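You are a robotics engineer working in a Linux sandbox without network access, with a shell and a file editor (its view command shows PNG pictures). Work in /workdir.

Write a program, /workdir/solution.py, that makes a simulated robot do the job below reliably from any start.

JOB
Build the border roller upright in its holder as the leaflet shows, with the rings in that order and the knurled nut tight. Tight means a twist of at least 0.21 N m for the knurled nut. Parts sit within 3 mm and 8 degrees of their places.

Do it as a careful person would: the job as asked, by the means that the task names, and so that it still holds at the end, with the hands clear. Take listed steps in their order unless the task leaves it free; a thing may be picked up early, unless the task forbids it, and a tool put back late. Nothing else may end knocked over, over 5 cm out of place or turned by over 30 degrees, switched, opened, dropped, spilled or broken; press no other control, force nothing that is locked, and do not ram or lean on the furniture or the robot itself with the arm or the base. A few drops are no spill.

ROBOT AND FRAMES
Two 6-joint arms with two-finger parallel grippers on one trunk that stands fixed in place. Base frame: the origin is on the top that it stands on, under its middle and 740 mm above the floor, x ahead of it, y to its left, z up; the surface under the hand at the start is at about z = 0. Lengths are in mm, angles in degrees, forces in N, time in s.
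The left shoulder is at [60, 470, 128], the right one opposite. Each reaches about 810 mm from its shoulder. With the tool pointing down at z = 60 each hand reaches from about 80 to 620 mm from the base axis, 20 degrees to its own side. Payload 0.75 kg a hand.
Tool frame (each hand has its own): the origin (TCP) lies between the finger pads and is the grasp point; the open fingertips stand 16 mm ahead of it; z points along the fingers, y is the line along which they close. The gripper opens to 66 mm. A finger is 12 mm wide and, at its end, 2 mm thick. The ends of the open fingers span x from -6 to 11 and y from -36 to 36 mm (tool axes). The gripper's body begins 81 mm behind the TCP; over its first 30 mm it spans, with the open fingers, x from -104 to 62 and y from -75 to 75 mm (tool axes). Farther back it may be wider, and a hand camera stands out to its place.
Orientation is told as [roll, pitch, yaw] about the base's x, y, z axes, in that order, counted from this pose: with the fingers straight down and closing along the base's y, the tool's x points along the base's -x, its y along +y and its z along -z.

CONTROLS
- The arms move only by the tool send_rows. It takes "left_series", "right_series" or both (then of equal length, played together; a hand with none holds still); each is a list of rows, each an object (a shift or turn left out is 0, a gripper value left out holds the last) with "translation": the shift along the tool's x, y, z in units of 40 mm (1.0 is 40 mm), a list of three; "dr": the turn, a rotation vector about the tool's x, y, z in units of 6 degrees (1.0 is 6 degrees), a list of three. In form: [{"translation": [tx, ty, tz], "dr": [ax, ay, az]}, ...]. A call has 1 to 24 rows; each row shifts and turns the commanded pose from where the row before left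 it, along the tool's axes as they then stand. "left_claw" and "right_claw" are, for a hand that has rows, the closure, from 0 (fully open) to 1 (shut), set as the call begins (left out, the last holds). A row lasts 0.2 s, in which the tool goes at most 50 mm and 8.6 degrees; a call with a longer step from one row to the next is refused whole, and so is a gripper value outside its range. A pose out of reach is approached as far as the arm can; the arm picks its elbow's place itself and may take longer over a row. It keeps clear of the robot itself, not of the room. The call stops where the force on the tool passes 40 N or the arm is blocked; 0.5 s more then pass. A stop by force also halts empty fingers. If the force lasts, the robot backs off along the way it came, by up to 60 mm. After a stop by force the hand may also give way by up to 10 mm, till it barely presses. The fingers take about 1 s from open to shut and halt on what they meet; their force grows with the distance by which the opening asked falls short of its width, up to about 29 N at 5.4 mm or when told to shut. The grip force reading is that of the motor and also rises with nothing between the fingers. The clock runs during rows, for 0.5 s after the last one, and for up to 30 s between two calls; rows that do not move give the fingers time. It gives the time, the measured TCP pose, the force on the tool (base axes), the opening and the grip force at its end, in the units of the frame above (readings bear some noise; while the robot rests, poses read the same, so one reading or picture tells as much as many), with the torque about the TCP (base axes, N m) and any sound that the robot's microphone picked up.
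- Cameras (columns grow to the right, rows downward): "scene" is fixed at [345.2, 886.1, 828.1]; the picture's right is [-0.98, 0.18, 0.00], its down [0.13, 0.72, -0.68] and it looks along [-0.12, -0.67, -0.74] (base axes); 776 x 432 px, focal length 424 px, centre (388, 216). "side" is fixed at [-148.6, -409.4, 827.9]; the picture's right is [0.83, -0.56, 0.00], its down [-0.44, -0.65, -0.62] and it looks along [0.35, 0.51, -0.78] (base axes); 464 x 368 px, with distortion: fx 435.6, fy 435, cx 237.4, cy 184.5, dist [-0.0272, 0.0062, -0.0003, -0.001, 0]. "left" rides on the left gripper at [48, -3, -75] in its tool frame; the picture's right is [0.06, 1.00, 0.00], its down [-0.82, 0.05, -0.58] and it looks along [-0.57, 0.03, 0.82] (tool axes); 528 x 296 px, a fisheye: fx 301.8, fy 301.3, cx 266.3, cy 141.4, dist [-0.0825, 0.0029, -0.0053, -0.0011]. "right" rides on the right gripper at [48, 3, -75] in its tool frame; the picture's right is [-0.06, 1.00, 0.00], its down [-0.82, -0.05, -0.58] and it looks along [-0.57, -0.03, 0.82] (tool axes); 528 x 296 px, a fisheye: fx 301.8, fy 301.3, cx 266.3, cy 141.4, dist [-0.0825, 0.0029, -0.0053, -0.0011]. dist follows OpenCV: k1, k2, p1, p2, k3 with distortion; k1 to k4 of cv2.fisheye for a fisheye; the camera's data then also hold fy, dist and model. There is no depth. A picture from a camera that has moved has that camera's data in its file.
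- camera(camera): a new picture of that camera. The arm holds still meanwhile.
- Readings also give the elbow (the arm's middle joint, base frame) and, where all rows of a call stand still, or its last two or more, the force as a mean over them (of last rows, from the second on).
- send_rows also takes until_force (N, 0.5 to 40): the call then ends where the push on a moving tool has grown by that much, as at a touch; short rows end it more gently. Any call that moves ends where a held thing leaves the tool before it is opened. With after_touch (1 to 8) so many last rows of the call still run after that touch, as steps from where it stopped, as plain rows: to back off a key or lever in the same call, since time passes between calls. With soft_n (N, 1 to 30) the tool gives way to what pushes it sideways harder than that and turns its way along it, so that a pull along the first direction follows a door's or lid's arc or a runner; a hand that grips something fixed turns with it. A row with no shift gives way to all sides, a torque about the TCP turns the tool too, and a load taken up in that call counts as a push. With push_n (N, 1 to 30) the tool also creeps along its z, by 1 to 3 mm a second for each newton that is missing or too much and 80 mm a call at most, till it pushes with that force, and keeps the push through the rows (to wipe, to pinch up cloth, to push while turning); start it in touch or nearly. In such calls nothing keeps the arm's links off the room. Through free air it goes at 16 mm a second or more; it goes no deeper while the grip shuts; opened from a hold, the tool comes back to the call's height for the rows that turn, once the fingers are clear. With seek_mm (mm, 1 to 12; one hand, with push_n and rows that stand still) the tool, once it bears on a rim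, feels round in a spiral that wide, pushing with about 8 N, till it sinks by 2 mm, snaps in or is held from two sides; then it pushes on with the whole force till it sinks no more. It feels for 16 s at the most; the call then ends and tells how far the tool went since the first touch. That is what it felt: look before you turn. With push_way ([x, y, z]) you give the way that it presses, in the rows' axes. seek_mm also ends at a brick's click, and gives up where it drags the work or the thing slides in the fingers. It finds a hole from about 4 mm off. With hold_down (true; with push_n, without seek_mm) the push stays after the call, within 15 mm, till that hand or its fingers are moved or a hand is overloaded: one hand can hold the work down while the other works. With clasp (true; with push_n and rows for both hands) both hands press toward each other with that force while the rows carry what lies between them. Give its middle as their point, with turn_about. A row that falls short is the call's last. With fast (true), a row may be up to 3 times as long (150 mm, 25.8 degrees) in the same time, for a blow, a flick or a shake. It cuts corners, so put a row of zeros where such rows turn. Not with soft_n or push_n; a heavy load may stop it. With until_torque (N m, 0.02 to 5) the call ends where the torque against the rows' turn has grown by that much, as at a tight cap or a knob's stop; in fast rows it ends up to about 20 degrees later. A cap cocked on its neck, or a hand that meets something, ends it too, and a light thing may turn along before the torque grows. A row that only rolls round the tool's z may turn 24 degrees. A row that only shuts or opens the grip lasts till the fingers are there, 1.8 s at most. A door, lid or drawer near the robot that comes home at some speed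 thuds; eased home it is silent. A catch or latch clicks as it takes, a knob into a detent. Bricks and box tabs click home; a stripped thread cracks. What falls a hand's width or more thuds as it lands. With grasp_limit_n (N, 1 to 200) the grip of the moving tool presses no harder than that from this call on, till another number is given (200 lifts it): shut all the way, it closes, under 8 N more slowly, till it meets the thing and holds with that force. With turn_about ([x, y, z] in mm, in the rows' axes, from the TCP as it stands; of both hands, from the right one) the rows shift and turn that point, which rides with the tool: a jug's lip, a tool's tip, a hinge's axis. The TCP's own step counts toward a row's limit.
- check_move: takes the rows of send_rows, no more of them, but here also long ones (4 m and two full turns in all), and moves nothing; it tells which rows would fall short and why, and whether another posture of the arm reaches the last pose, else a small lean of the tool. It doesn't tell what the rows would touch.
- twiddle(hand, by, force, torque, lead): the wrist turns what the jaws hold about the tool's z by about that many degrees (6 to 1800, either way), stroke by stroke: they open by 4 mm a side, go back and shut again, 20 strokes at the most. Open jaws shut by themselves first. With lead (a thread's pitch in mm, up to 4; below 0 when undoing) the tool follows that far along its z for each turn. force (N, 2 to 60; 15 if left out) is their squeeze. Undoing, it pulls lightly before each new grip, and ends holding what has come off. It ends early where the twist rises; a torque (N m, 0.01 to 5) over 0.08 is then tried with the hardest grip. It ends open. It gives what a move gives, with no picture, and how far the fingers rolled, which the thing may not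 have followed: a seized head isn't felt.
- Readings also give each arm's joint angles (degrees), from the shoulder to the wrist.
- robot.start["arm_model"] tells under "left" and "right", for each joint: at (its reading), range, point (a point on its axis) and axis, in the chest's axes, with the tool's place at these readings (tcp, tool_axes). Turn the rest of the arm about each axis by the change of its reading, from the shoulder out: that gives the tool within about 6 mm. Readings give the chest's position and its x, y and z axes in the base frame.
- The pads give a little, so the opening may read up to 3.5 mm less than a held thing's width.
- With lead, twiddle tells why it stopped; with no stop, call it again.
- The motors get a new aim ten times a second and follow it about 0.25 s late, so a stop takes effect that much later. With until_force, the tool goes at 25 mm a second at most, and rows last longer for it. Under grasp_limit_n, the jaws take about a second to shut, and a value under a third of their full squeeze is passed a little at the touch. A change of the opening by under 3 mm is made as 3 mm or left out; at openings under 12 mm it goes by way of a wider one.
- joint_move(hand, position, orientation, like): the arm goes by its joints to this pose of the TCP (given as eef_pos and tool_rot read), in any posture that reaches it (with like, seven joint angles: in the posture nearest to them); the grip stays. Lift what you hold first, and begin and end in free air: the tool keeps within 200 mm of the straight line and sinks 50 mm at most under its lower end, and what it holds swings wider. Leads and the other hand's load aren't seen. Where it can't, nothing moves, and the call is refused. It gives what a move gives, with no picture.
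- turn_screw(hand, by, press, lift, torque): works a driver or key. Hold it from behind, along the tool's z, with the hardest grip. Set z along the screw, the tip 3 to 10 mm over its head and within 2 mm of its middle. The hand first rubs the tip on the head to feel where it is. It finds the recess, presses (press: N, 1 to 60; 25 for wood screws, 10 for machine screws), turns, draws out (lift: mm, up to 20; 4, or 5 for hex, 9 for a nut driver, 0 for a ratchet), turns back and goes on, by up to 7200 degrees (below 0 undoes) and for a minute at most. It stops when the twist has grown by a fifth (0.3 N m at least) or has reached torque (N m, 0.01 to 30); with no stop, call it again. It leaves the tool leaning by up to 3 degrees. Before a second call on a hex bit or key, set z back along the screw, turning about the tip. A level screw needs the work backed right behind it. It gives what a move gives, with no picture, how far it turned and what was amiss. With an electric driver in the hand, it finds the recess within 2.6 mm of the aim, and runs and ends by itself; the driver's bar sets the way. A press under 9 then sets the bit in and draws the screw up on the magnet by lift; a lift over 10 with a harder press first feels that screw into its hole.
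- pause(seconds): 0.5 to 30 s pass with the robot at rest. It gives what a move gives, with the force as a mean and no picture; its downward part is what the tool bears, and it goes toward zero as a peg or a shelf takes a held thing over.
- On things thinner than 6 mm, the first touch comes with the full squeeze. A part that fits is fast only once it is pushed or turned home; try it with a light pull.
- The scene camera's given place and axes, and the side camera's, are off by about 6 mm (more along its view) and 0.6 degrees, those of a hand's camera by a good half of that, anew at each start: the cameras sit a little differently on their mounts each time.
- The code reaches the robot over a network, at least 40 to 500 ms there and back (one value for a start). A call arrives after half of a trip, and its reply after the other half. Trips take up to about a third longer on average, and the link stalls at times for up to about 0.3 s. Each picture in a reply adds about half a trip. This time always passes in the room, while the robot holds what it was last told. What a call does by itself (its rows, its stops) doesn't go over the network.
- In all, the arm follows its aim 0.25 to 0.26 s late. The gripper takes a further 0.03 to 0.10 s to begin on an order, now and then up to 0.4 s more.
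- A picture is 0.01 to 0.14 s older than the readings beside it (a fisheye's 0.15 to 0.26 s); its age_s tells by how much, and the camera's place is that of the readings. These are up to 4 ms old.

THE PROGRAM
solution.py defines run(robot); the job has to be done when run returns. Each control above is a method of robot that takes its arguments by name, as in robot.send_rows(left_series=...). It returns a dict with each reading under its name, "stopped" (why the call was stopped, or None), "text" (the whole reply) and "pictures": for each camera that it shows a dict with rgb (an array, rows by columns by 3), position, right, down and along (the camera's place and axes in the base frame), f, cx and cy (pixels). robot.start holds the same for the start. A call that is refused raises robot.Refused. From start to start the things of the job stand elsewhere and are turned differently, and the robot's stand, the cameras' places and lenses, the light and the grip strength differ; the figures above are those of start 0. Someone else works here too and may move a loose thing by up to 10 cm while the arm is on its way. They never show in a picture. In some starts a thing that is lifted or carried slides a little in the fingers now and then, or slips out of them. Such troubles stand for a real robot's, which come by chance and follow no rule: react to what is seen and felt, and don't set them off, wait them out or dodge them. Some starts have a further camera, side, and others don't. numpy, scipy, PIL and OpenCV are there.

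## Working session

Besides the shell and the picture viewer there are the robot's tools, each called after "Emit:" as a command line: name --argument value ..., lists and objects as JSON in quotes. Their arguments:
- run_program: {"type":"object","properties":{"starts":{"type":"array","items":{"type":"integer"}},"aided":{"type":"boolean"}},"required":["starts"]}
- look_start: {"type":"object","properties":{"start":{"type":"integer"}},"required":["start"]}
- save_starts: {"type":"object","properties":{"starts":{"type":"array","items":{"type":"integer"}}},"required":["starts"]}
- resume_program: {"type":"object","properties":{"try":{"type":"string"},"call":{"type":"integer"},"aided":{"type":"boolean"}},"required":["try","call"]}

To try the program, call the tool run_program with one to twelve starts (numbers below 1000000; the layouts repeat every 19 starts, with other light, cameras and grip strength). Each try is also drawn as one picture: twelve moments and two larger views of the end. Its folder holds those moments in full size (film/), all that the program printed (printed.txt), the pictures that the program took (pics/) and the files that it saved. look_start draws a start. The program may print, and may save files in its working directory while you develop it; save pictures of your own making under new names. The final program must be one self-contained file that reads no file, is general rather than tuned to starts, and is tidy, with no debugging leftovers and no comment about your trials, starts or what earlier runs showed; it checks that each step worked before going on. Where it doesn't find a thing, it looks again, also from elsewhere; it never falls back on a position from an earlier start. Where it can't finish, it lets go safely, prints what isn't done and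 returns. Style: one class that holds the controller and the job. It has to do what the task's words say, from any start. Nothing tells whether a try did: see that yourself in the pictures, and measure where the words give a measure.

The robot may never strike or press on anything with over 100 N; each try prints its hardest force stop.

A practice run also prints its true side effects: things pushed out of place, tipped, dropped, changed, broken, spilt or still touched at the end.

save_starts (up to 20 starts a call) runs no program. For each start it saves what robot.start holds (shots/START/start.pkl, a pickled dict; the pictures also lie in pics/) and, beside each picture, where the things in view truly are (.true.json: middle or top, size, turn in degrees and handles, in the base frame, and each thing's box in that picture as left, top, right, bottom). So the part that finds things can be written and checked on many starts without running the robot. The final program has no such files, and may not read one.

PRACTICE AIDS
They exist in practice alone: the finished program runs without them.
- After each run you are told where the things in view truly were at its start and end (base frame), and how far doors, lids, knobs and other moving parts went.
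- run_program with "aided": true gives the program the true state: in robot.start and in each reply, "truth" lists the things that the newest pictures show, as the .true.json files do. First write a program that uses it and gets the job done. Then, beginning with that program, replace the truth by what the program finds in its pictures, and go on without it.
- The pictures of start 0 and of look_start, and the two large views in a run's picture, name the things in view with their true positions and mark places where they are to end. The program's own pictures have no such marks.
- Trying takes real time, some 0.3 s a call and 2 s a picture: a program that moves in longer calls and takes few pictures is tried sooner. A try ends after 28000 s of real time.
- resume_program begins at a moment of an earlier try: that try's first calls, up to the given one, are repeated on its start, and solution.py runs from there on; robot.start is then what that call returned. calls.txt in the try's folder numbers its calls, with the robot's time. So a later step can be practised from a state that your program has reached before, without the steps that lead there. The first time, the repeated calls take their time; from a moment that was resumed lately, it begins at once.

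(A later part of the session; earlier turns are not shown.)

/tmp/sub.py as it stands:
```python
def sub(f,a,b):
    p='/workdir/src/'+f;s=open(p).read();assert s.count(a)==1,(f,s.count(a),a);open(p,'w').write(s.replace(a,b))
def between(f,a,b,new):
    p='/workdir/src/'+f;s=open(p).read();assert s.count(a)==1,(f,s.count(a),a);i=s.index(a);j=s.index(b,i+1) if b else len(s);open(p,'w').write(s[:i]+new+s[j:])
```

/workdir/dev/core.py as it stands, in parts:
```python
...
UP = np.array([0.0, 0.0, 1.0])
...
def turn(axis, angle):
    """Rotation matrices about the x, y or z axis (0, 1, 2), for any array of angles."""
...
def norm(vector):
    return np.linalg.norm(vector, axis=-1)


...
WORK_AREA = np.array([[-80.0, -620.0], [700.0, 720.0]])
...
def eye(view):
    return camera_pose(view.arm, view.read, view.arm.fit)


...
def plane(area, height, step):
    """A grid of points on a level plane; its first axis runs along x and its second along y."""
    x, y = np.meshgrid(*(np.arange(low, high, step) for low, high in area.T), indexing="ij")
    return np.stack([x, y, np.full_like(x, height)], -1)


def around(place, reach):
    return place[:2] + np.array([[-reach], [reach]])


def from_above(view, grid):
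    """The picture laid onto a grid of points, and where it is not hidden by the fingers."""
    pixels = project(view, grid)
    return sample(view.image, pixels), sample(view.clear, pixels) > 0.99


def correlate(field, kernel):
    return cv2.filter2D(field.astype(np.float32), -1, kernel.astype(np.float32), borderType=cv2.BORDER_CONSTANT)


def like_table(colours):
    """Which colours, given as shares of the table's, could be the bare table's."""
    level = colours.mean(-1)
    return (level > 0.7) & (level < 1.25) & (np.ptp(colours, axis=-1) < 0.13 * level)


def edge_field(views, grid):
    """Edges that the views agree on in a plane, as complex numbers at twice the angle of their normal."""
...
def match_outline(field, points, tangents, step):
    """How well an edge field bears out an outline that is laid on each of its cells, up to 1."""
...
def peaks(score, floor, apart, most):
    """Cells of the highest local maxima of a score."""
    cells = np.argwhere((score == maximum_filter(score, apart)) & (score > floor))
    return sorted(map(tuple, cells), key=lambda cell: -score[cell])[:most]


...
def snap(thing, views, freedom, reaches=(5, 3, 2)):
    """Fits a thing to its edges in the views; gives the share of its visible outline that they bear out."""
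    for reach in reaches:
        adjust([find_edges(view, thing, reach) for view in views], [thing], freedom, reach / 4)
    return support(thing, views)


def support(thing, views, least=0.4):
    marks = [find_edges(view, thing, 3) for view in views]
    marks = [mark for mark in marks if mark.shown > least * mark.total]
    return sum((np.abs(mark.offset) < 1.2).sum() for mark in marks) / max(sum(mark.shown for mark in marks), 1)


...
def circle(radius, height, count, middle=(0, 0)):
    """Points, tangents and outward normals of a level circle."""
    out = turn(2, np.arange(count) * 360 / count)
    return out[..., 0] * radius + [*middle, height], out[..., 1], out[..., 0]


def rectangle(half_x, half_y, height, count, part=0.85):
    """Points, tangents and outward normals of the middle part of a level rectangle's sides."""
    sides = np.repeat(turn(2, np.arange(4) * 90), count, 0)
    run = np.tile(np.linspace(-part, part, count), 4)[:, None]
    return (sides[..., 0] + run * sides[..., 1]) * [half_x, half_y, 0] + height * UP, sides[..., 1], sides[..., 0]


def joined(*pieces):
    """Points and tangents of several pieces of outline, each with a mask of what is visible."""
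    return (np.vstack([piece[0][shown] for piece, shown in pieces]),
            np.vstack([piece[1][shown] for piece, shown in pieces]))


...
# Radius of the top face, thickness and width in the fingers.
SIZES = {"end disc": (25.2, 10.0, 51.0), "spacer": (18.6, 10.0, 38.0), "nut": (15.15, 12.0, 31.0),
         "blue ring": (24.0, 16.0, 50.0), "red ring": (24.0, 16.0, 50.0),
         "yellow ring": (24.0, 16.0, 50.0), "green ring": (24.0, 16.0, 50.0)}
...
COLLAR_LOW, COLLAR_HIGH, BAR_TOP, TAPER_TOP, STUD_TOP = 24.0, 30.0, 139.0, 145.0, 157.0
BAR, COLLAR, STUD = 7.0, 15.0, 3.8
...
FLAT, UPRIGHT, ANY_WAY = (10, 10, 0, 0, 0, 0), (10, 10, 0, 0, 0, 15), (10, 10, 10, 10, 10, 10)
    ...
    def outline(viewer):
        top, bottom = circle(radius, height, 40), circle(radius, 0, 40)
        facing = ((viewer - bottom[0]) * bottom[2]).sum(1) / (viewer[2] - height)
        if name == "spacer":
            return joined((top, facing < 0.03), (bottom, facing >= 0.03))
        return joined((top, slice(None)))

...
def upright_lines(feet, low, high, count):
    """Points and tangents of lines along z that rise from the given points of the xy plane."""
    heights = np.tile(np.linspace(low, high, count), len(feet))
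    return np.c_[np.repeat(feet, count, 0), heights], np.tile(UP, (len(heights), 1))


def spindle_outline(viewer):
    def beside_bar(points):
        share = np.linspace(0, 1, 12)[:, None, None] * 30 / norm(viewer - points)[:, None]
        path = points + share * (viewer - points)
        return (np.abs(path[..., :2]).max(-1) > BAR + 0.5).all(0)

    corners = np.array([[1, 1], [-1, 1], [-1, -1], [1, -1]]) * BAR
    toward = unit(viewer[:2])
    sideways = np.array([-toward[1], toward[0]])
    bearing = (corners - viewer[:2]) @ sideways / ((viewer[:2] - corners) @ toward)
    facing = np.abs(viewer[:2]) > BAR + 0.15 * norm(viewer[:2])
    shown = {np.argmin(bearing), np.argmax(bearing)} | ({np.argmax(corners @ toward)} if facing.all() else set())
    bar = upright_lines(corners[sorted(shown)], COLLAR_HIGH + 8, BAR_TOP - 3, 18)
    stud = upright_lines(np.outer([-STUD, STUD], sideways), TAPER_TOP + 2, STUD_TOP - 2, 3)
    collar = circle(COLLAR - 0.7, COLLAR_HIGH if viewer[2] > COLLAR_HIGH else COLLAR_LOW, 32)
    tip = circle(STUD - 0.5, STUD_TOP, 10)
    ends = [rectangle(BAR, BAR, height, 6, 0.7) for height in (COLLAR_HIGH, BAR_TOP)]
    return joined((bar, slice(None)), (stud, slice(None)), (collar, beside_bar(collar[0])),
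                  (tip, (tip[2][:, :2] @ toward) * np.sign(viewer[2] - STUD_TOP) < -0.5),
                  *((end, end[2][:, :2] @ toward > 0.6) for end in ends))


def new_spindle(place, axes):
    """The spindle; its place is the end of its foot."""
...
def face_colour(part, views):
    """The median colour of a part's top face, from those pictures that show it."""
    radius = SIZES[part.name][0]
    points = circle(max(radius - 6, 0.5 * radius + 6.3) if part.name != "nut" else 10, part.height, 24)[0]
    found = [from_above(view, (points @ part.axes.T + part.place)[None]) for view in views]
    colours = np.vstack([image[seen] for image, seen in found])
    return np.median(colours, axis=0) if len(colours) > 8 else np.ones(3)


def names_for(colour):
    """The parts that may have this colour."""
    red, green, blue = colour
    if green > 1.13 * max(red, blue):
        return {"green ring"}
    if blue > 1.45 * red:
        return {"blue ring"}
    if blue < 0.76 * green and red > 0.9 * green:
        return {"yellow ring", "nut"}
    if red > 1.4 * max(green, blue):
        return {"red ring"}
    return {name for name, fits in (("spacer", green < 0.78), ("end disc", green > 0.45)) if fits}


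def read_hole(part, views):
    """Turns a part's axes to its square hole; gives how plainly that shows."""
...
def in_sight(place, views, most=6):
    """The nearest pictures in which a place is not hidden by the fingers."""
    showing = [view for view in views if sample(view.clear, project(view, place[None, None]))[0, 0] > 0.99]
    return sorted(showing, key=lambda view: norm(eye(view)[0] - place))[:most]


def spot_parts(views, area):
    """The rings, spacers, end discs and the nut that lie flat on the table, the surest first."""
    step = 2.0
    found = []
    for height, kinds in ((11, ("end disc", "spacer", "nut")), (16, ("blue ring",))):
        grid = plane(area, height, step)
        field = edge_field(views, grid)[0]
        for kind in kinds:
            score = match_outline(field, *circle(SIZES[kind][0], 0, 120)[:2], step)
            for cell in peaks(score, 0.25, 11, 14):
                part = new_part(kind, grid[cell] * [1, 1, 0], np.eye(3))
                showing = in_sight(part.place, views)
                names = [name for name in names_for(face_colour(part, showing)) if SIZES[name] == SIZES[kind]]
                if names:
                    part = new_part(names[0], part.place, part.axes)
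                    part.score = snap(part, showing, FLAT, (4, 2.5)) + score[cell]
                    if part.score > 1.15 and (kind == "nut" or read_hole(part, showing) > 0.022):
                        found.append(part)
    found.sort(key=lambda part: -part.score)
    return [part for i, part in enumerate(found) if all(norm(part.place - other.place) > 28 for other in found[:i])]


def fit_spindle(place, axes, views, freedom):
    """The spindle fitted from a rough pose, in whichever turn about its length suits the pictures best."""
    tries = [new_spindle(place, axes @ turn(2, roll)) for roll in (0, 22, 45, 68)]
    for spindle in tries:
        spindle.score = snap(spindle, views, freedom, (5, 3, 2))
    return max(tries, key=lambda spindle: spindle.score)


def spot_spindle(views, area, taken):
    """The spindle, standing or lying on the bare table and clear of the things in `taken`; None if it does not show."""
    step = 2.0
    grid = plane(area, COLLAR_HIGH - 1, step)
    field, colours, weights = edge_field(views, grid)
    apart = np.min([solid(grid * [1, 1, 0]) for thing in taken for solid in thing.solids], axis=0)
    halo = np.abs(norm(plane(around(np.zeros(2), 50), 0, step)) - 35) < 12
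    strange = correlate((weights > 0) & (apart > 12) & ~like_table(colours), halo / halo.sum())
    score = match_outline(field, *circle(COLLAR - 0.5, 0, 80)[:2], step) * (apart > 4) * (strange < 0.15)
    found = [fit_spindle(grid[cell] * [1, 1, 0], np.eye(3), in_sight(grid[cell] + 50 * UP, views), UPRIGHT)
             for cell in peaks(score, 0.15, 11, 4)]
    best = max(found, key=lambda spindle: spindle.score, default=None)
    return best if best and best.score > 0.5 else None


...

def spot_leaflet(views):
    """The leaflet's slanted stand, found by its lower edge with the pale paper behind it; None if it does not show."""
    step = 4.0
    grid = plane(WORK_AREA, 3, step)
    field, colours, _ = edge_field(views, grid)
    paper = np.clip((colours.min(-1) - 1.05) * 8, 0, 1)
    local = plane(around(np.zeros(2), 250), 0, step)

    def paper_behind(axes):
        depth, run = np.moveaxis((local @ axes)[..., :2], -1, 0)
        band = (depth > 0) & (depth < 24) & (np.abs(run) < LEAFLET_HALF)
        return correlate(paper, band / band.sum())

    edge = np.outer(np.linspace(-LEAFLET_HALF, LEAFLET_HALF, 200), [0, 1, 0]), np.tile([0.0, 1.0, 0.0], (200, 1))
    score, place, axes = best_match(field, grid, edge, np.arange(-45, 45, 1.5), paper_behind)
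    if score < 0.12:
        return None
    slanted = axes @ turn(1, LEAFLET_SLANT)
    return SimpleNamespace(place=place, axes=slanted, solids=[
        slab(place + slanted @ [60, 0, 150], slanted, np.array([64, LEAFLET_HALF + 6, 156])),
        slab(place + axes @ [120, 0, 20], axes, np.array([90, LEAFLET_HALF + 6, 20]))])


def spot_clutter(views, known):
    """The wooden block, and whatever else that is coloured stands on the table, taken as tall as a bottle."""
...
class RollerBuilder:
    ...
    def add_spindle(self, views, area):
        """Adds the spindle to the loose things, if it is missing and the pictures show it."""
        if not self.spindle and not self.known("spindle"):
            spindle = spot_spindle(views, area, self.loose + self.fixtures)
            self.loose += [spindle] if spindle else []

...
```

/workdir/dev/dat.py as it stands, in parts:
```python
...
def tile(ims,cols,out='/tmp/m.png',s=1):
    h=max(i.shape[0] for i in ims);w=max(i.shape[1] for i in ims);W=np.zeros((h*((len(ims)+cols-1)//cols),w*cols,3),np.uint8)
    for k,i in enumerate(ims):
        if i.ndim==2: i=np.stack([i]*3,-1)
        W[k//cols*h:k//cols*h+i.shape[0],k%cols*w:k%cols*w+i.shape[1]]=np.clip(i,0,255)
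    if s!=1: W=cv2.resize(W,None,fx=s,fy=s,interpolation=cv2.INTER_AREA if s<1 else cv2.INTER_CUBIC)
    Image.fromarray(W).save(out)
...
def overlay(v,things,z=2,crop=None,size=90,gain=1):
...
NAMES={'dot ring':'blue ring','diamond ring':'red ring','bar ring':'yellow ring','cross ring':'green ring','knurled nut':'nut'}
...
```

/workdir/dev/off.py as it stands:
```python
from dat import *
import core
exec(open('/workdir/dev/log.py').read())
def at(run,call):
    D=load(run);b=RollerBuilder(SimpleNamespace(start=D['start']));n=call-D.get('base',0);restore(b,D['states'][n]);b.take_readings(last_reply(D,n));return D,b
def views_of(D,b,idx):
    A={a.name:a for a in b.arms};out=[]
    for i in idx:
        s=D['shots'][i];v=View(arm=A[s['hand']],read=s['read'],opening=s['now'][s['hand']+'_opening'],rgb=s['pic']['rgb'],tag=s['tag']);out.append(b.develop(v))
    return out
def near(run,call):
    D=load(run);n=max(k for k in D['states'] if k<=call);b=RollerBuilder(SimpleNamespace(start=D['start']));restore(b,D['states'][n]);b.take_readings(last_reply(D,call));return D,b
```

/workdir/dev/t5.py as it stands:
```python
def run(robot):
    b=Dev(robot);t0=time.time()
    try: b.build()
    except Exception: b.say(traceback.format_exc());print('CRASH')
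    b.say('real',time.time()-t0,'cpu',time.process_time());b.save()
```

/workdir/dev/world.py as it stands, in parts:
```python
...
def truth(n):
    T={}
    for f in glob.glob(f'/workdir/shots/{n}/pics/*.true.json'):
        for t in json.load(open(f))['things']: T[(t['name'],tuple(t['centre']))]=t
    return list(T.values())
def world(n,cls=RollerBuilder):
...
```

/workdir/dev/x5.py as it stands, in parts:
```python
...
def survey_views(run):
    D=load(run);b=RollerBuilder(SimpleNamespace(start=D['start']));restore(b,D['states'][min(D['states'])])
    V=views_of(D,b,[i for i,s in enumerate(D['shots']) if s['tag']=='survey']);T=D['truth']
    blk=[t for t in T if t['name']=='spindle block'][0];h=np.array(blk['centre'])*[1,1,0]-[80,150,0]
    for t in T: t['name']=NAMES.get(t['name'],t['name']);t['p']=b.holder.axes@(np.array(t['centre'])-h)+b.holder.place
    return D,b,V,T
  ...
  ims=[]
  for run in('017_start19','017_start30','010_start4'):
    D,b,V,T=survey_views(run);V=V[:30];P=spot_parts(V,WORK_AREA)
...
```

```bash
cd /workdir/dev; cat > y2.py <<'E'
from x5 import *
D,b,V,T=survey_views('017_start25')
t=[t for t in T if t['name']=='spindle'][0];print(t,len(V))
sh=in_sight(t['p'],V,12)
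print([int(norm(eye(v)[0]-t['p'])) for v in sh])
tile([overlay(v,[],2,t['p'],95) for v in sh],4)
E
python3 y2.py
```

```text
{'name': 'spindle', 'centre': [305.0, -158.0, 17.0], 'size': [30.0, 30.0, 157.0], 'yaw': -90.0, 'tilt': 90, 'foot_top_z': [2.0, 32.0], 'p': array([ 302.6, -156.6,   17. ])} 38
[281, 312, 314, 326, 342, 366, 387, 396, 398, 407, 413, 426]
```

View /tmp/m.png

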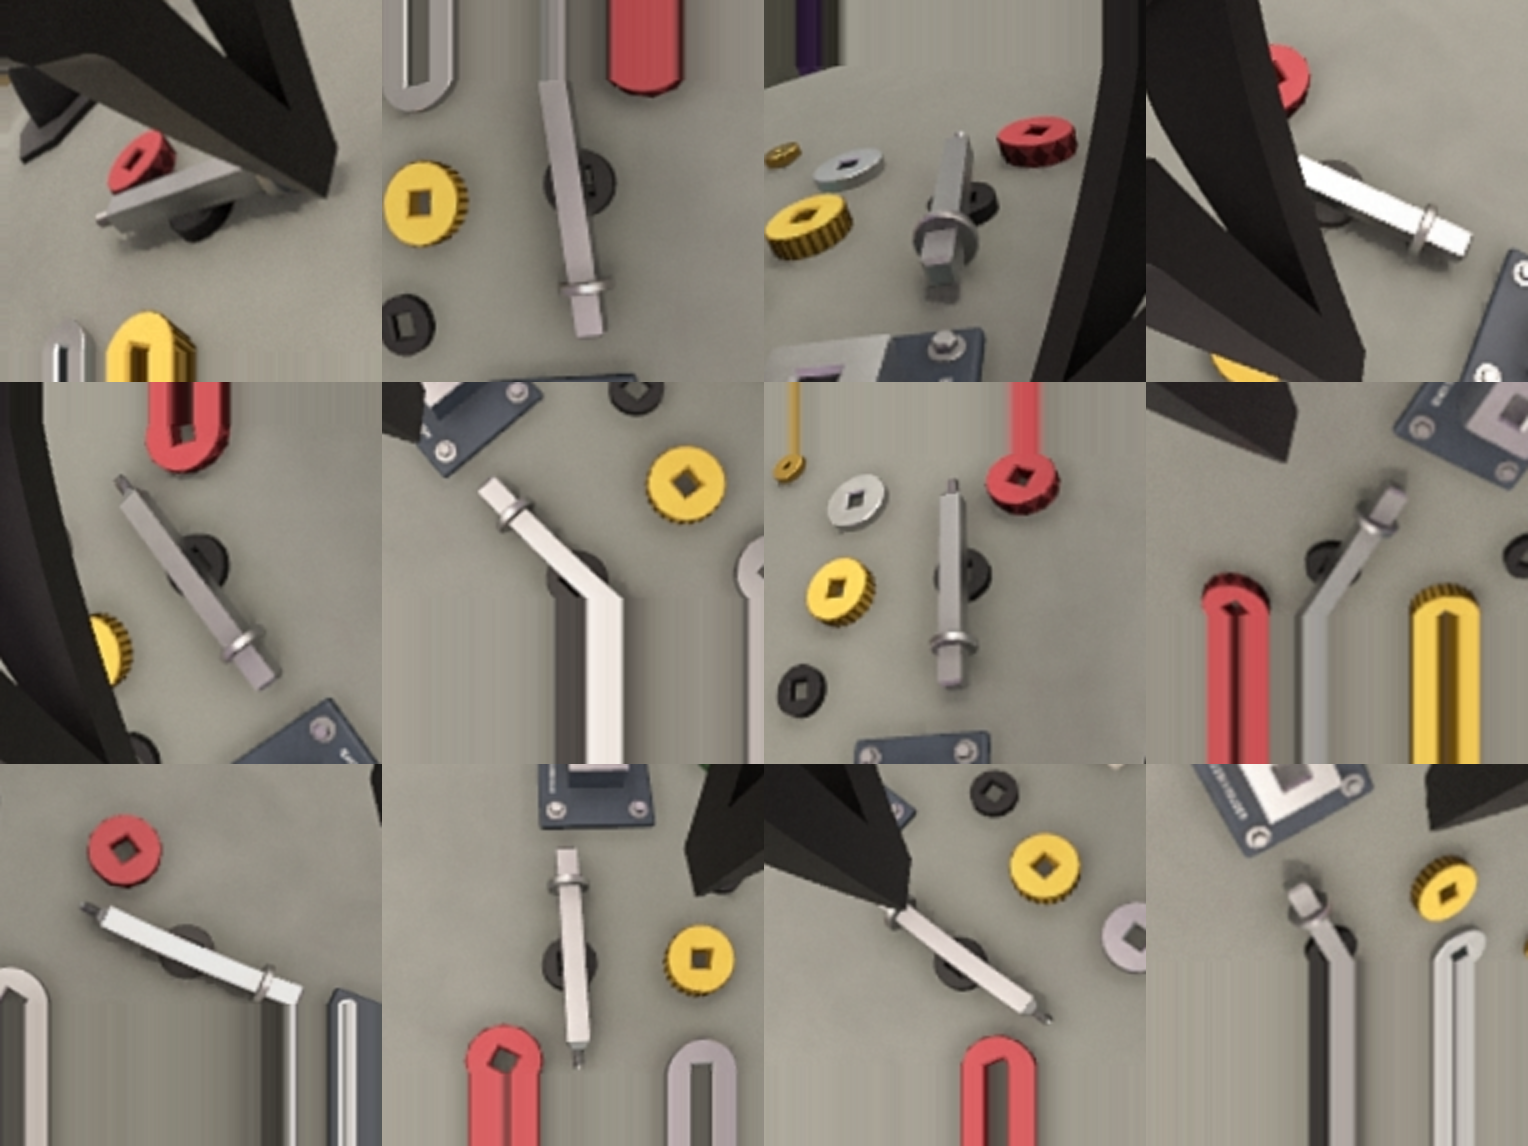

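```bash
cd /workdir/dev; cp -r ../src /workdir/src_v4; cat > ed1.py <<'E'
from sub import *
# --- shapes
sub('p2_shapes.py','"spacer": (18.6, 10.0, 38.0), "nut": (15.15, 12.0, 31.0)','"spacer": (18.85, 10.0, 38.0), "nut": (15.4, 12.0, 31.0)')
sub('p2_shapes.py','''    found = [from_above(view, (points @ part.axes.T + part.place)[None]) for view in views]
    colours = np.vstack([image[seen] for image, seen in found])
    return''','''    found = [from_above(view, (points @ part.axes.T + part.place)[None]) for view in views]
    colours = [colour for image, seen in found for colour in image[seen]]
    return''')
sub('p2_shapes.py','''    return {name for name, fits in (("spacer", green < 0.78), ("end disc", green > 0.45)) if fits}''',
'''    return {name for name, fits in (("spacer", green < 0.78), ("end disc", green > 0.45), ("nut", green > 1.35)) if fits}''')
sub('p2_shapes.py','''                    if part.score > 1.15 and (kind == "nut" or read_hole(part, showing) > 0.022):
''','''                    holed = kind == "nut" or read_hole(part, showing) > 0.022
                    if part.score > (1.15 if holed else 1.55):
''')
sub('p2_shapes.py','''    ends = [rectangle(BAR, BAR, height, 6, 0.7) for height in (COLLAR_HIGH, BAR_TOP)]
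    return joined((bar, slice(None)), (stud, slice(None)), (collar, beside_bar(collar[0])),
''','''    ends = [rectangle(BAR, BAR, height, 6, 0.7) for height in (COLLAR_HIGH, BAR_TOP)]
    foot = upright_lines(corners[sorted(shown)], 3, COLLAR_LOW - 8, 4)
    side_on = viewer[2] < 0.6 * norm(viewer[:2])
    ends += [rectangle(BAR, BAR, 0, 6, 0.7)] * int(side_on)
    return joined((bar, slice(None)), (stud, slice(None)), (collar, beside_bar(collar[0])), (foot, slice(side_on * 99)),
''')
between('p2_shapes.py','def spot_spindle(','def spot_leaflet(','''def spot_standing_spindle(views, area, taken):
    """The best fit of a spindle that stands on the bare table, clear of the things in `taken`."""
    step = 2.0
    grid = plane(area, COLLAR_HIGH - 1, step)
    field, colours, weights = edge_field(views, grid)
    apart = np.min([solid(grid * [1, 1, 0]) for thing in taken for solid in thing.solids], axis=0)
    halo = np.abs(norm(plane(around(np.zeros(2), 50), 0, step)) - 35) < 12
    strange = correlate((weights > 0) & (apart > 12) & ~like_table(colours), halo / halo.sum())
    score = match_outline(field, *circle(COLLAR - 0.5, 0, 80)[:2], step) * (apart > 4) * (strange < 0.15)
    found = [fit_spindle(grid[cell] * [1, 1, 0], np.eye(3), in_sight(grid[cell] + 50 * UP, views), UPRIGHT)
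             for cell in peaks(score, 0.15, 11, 4)]
    return max((spindle for spindle in found if spindle.score > 0.5), key=lambda spindle: spindle.score, default=None)


def spot_lying_spindle(views, area, taken):
    """The best fit of a spindle that lies on the table or across something low, found by the two edges of its bar."""
    step, yaws = 2.0, turn(2, np.arange(0, 180, 3))
    points, tangents, _ = (part[np.r_[50:100, 150:200]] for part in rectangle(50, BAR, 0, 50, 1))
    found = []
    for height in (14, 22, 32):
        grid = plane(area, height, step)
        field = edge_field(views, grid)[0]
        clear = np.min([solid(grid) for thing in taken for solid in thing.solids], axis=0) > 2
        scores = np.array([match_outline(field, points @ axes.T, tangents @ axes.T, step) for axes in yaws]) * clear
        for cell, way in product(peaks(scores.max(0), 0.3, 41, 2), (90, -90)):
            axes = yaws[scores[:, cell[0], cell[1]].argmax()] @ turn(1, way)
            showing = in_sight(grid[cell], views, 8)
            spindle = new_spindle(grid[cell] - BAR * UP - 80 * axes[:, 2], axes)
            snap(spindle, showing, (10, 10, 0, 10, 10, 10), (4, 2.5))
            slid = [new_spindle(spindle.place + slide * spindle.axes[:, 2], spindle.axes) for slide in range(-40, 41, 4)]
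            spindle = max(slid, key=lambda spindle: support(spindle, showing))
            spindle.score = snap(spindle, showing, ANY_WAY, (4, 2.5))
            found += [spindle] if spindle.score > 0.6 else []
    return max(found, key=lambda spindle: spindle.score, default=None)


def best_match(field, grid, outline, yaws, weight=None):
    """The score, place and axes at which a level outline suits an edge field best."""
    best = (-1.0, None, None)
    for axes in turn(2, np.array(yaws)):
        score = match_outline(field, outline[0] @ axes.T, outline[1] @ axes.T, grid[1, 0, 0] - grid[0, 0, 0])
        score = score * weight(axes) if weight else score
        if score.max() > best[0]:
            best = (score.max(), grid[np.unravel_index(score.argmax(), score.shape)] * [1, 1, 0], axes)
    return best


''')
sub('p1_cam.py','''    return sum((np.abs(mark.offset) < 1.2).sum() for mark in marks) / max(sum(mark.shown for mark in marks), 1)''',
'''    near = [np.abs(mark.offset) < max(1.2, 150 / norm(eye(mark.view)[0] - thing.place)) for mark in marks]
    return sum(hits.sum() for hits in near) / max(sum(mark.shown for mark in marks), 1)''')
sub('p4_see.py','''            spindle = spot_spindle(views, area, self.loose + self.fixtures)
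''','''            taken = self.loose + self.fixtures
            spindle = spot_standing_spindle(views, area, taken) or spot_lying_spindle(views, area, taken)
''')
E
python3 ed1.py; python3 build.py t5.py; cat > y3.py <<'E'
from x5 import *
import core
ims=[]
for run in sys.argv[1:]:
    D,b,V,T=survey_views(run);V=V[:30]
    t=[t for t in T if t['name']=='spindle'][0]
    P=spot_parts(V,WORK_AREA);lf=spot_leaflet(V);taken=P+[b.holder,lf,spot_clutter(V,P+[b.holder,lf])]
    old=core.snap
    def sn(th,vs,fr,re=(5,3,2)):
        r=old(th,vs,fr,re)
        if fr==ANY_WAY: print('   cand',th.place+78.5*th.axes[:,2],th.axes[:,2],'%.2f'%r)
        return r
    core.snap=sn
    t0=time.time();s=core.spot_lying_spindle(V,WORK_AREA,taken);core.snap=old
    st=spot_standing_spindle(V,WORK_AREA,taken)
    print(run,len(P),t['p'],t['tilt'],'%.1fs'%(time.time()-t0),s and (s.place+78.5*s.axes[:,2],s.axes,s.score),'standing',st and (st.place,st.score))
    if s: ims+=[overlay(v,[s],2,s.place+78*s.axes[:,2],95) for v in in_sight(s.place+78*s.axes[:,2],V,8)]
if ims: tile(ims,4)
E
python3 y3.py 017_start25 017_start22 017_start19
```

```text
1650 lines
   cand [615.3 470.2  11.2] [-0.  1. -0.] 0.70
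   cand [609.3 503.2  12.8] [ 0.1 -1.  -0. ] 0.65
   cand [664.3 521.1   8.4] [ 0.  1. -0.] 0.76
   cand [652.5 523.6  19.6] [ 0.1 -1.  -0. ] 0.83
   cand [ 302.7 -140.5   17.6] [-0.  1. -0.] 0.64
   cand [ 303.2 -156.9   17.4] [ 0. -1.  0.] 0.85
   cand [593.7 522.9  32.3] [-0.  1. -0.] 0.66
   cand [592.4 529.5  33.4] [ 0. -1.  0.] 0.64
   cand [592.4 467.4  26. ] [-0.  1. -0.] 0.67
   cand [587.6 501.5  29.9] [ 0. -1.  0.] 0.69
   cand [595.7 542.9  26.1] [-0.  1. -0.] 0.55
   cand [595.2 553.1  26.2] [ 0.1 -1.  -0. ] 0.55
017_start25 9 [ 302.6 -156.6   17. ] 90 12.5s (array([ 303.2, -156.9,   17.4]), array([[ 0., -1.,  0.],
       [ 0., -0., -1.],
       [ 1.,  0.,  0.]]), np.float64(0.8533685601056803)) standing (array([ 655.7, -572.3,    0. ]), np.float64(0.6576923076923077))
   cand [511.1 600.1  18.5] [-0.  1.  0.] 0.69
   cand [512.9 608.3  15.3] [-0. -1.  0.] 0.73
   cand [552.5 643.9  17.5] [-0.  1.  0.] 0.70
   cand [553.2 604.7  16.7] [-0. -1.  0.] 0.67
   cand [510.5 521.7  22.2] [-0.  1.  0.] 0.74
   cand [508.  593.8  23.6] [ 0. -1. -0.] 0.74
   cand [551.2 670.7  19. ] [ 0.  1. -0.] 0.72
   cand [550.7 675.   19.1] [-0. -1.  0.] 0.74
   cand [540.8 618.8  31.2] [-0.  1.  0.] 0.76
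   cand [539.1 602.   33.9] [ 0. -1. -0.] 0.80
   cand [508.4 519.   25.6] [-0.  1.  0.] 0.67
   cand [507.6 533.4  26.4] [ 0.1 -1.  -0.1] 0.73
017_start22 10 [112.8  50.7  79. ] 0 12.7s (array([539.1, 602. ,  33.9]), array([[-0.3, -0.9,  0. ],
       [-0. , -0. , -1. ],
       [ 0.9, -0.3, -0. ]]), np.float64(0.8)) standing (array([113.6,  50.7,   0. ]), np.float64(0.8574561403508771))
   cand [566.5 656.8  13. ] [-0.  1.  0.] 0.58
   cand [567.6 602.4  13.3] [ 0. -1. -0.] 0.61
   cand [481.3  77.1   0.6] [ 0.1  1.  -0. ] 0.53
   cand [482.2  76.   -0.4] [-0. -1. -0.] 0.52
   cand [563.  586.4  20. ] [-0.  1.  0.] 0.66
   cand [558.4 616.4  25.2] [ 0. -1. -0.] 0.69
   cand [480.9  79.9   0.9] [ 0.1  1.  -0.1] 0.58
   cand [481.3  80.6   0.5] [-0. -1. -0.] 0.51
   cand [561.6 567.9  22. ] [ 0.   1.  -0.1] 0.65
   cand [560.4 565.2  22.9] [ 0.1 -1.  -0. ] 0.60
   cand [562.6 580.7  19.6] [-0.  1. -0.] 0.63
   cand [555.9 629.9  28.4] [ 0. -1. -0.] 0.67
017_start19 11 [196.4  80.1  79. ] 0 12.7s (array([558.4, 616.4,  25.2]), array([[-0.5, -0.9,  0. ],
       [-0. , -0. , -1. ],
       [ 0.9, -0.5, -0. ]]), np.float64(0.6862745098039216)) standing (array([196.7,  80.8,   0. ]), np.float64(0.8598484848484849))
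```

```bash
cd /workdir/dev; cat > y4.py <<'E'
from x5 import *
ims=[]
for run in ('017_start25','017_start22','017_start19','017_start30'):
    D,b,V,T=survey_views(run);V=V[:30]
    grid=plane(WORK_AREA,20,3.);f,c,w=edge_field(V,grid)
    im=np.clip(c*130,0,255);im2=im.copy();im2[(w>0)&~like_table(c)]=[255,0,255]
    ims+=[im[::-1,::-1],im2[::-1,::-1]]
tile(ims,2,s=1.6)
import world
P=np.array([t['centre'] for n in range(19) for t in world.truth(n) if NAMES.get(t['name'],t['name']) in list(SIZES)+['spindle']]);print(P.min(0),P.max(0))
S=np.array([t['centre'] for n in range(19) for t in world.truth(n) if t['name']=='spindle']);print(S)
E
python3 y4.py
```

```text
[  21. -435.    5.] [555. 589.  79.]
[[ 196.   83.   79.]
 [ 497.  263.   79.]
 [ 169.   97.   79.]
 [ 115.   53.   79.]
 [ 428.  307.   79.]
 [ 310.  125.   79.]
 [ 305. -158.   17.]
 [ 225.  161.   79.]
 [ 259.  -33.   79.]
 [ 419.  -14.   79.]
 [ 544.  226.   79.]
 [ 218.  251.   79.]
 [ 132.  182.   79.]
 [ 261.  235.   79.]
 [ 116.  115.   79.]
 [ 343.  -85.   79.]
 [ 287.  328.   79.]
 [ 477.  326.   79.]
 [ 123.  288.   79.]]
```

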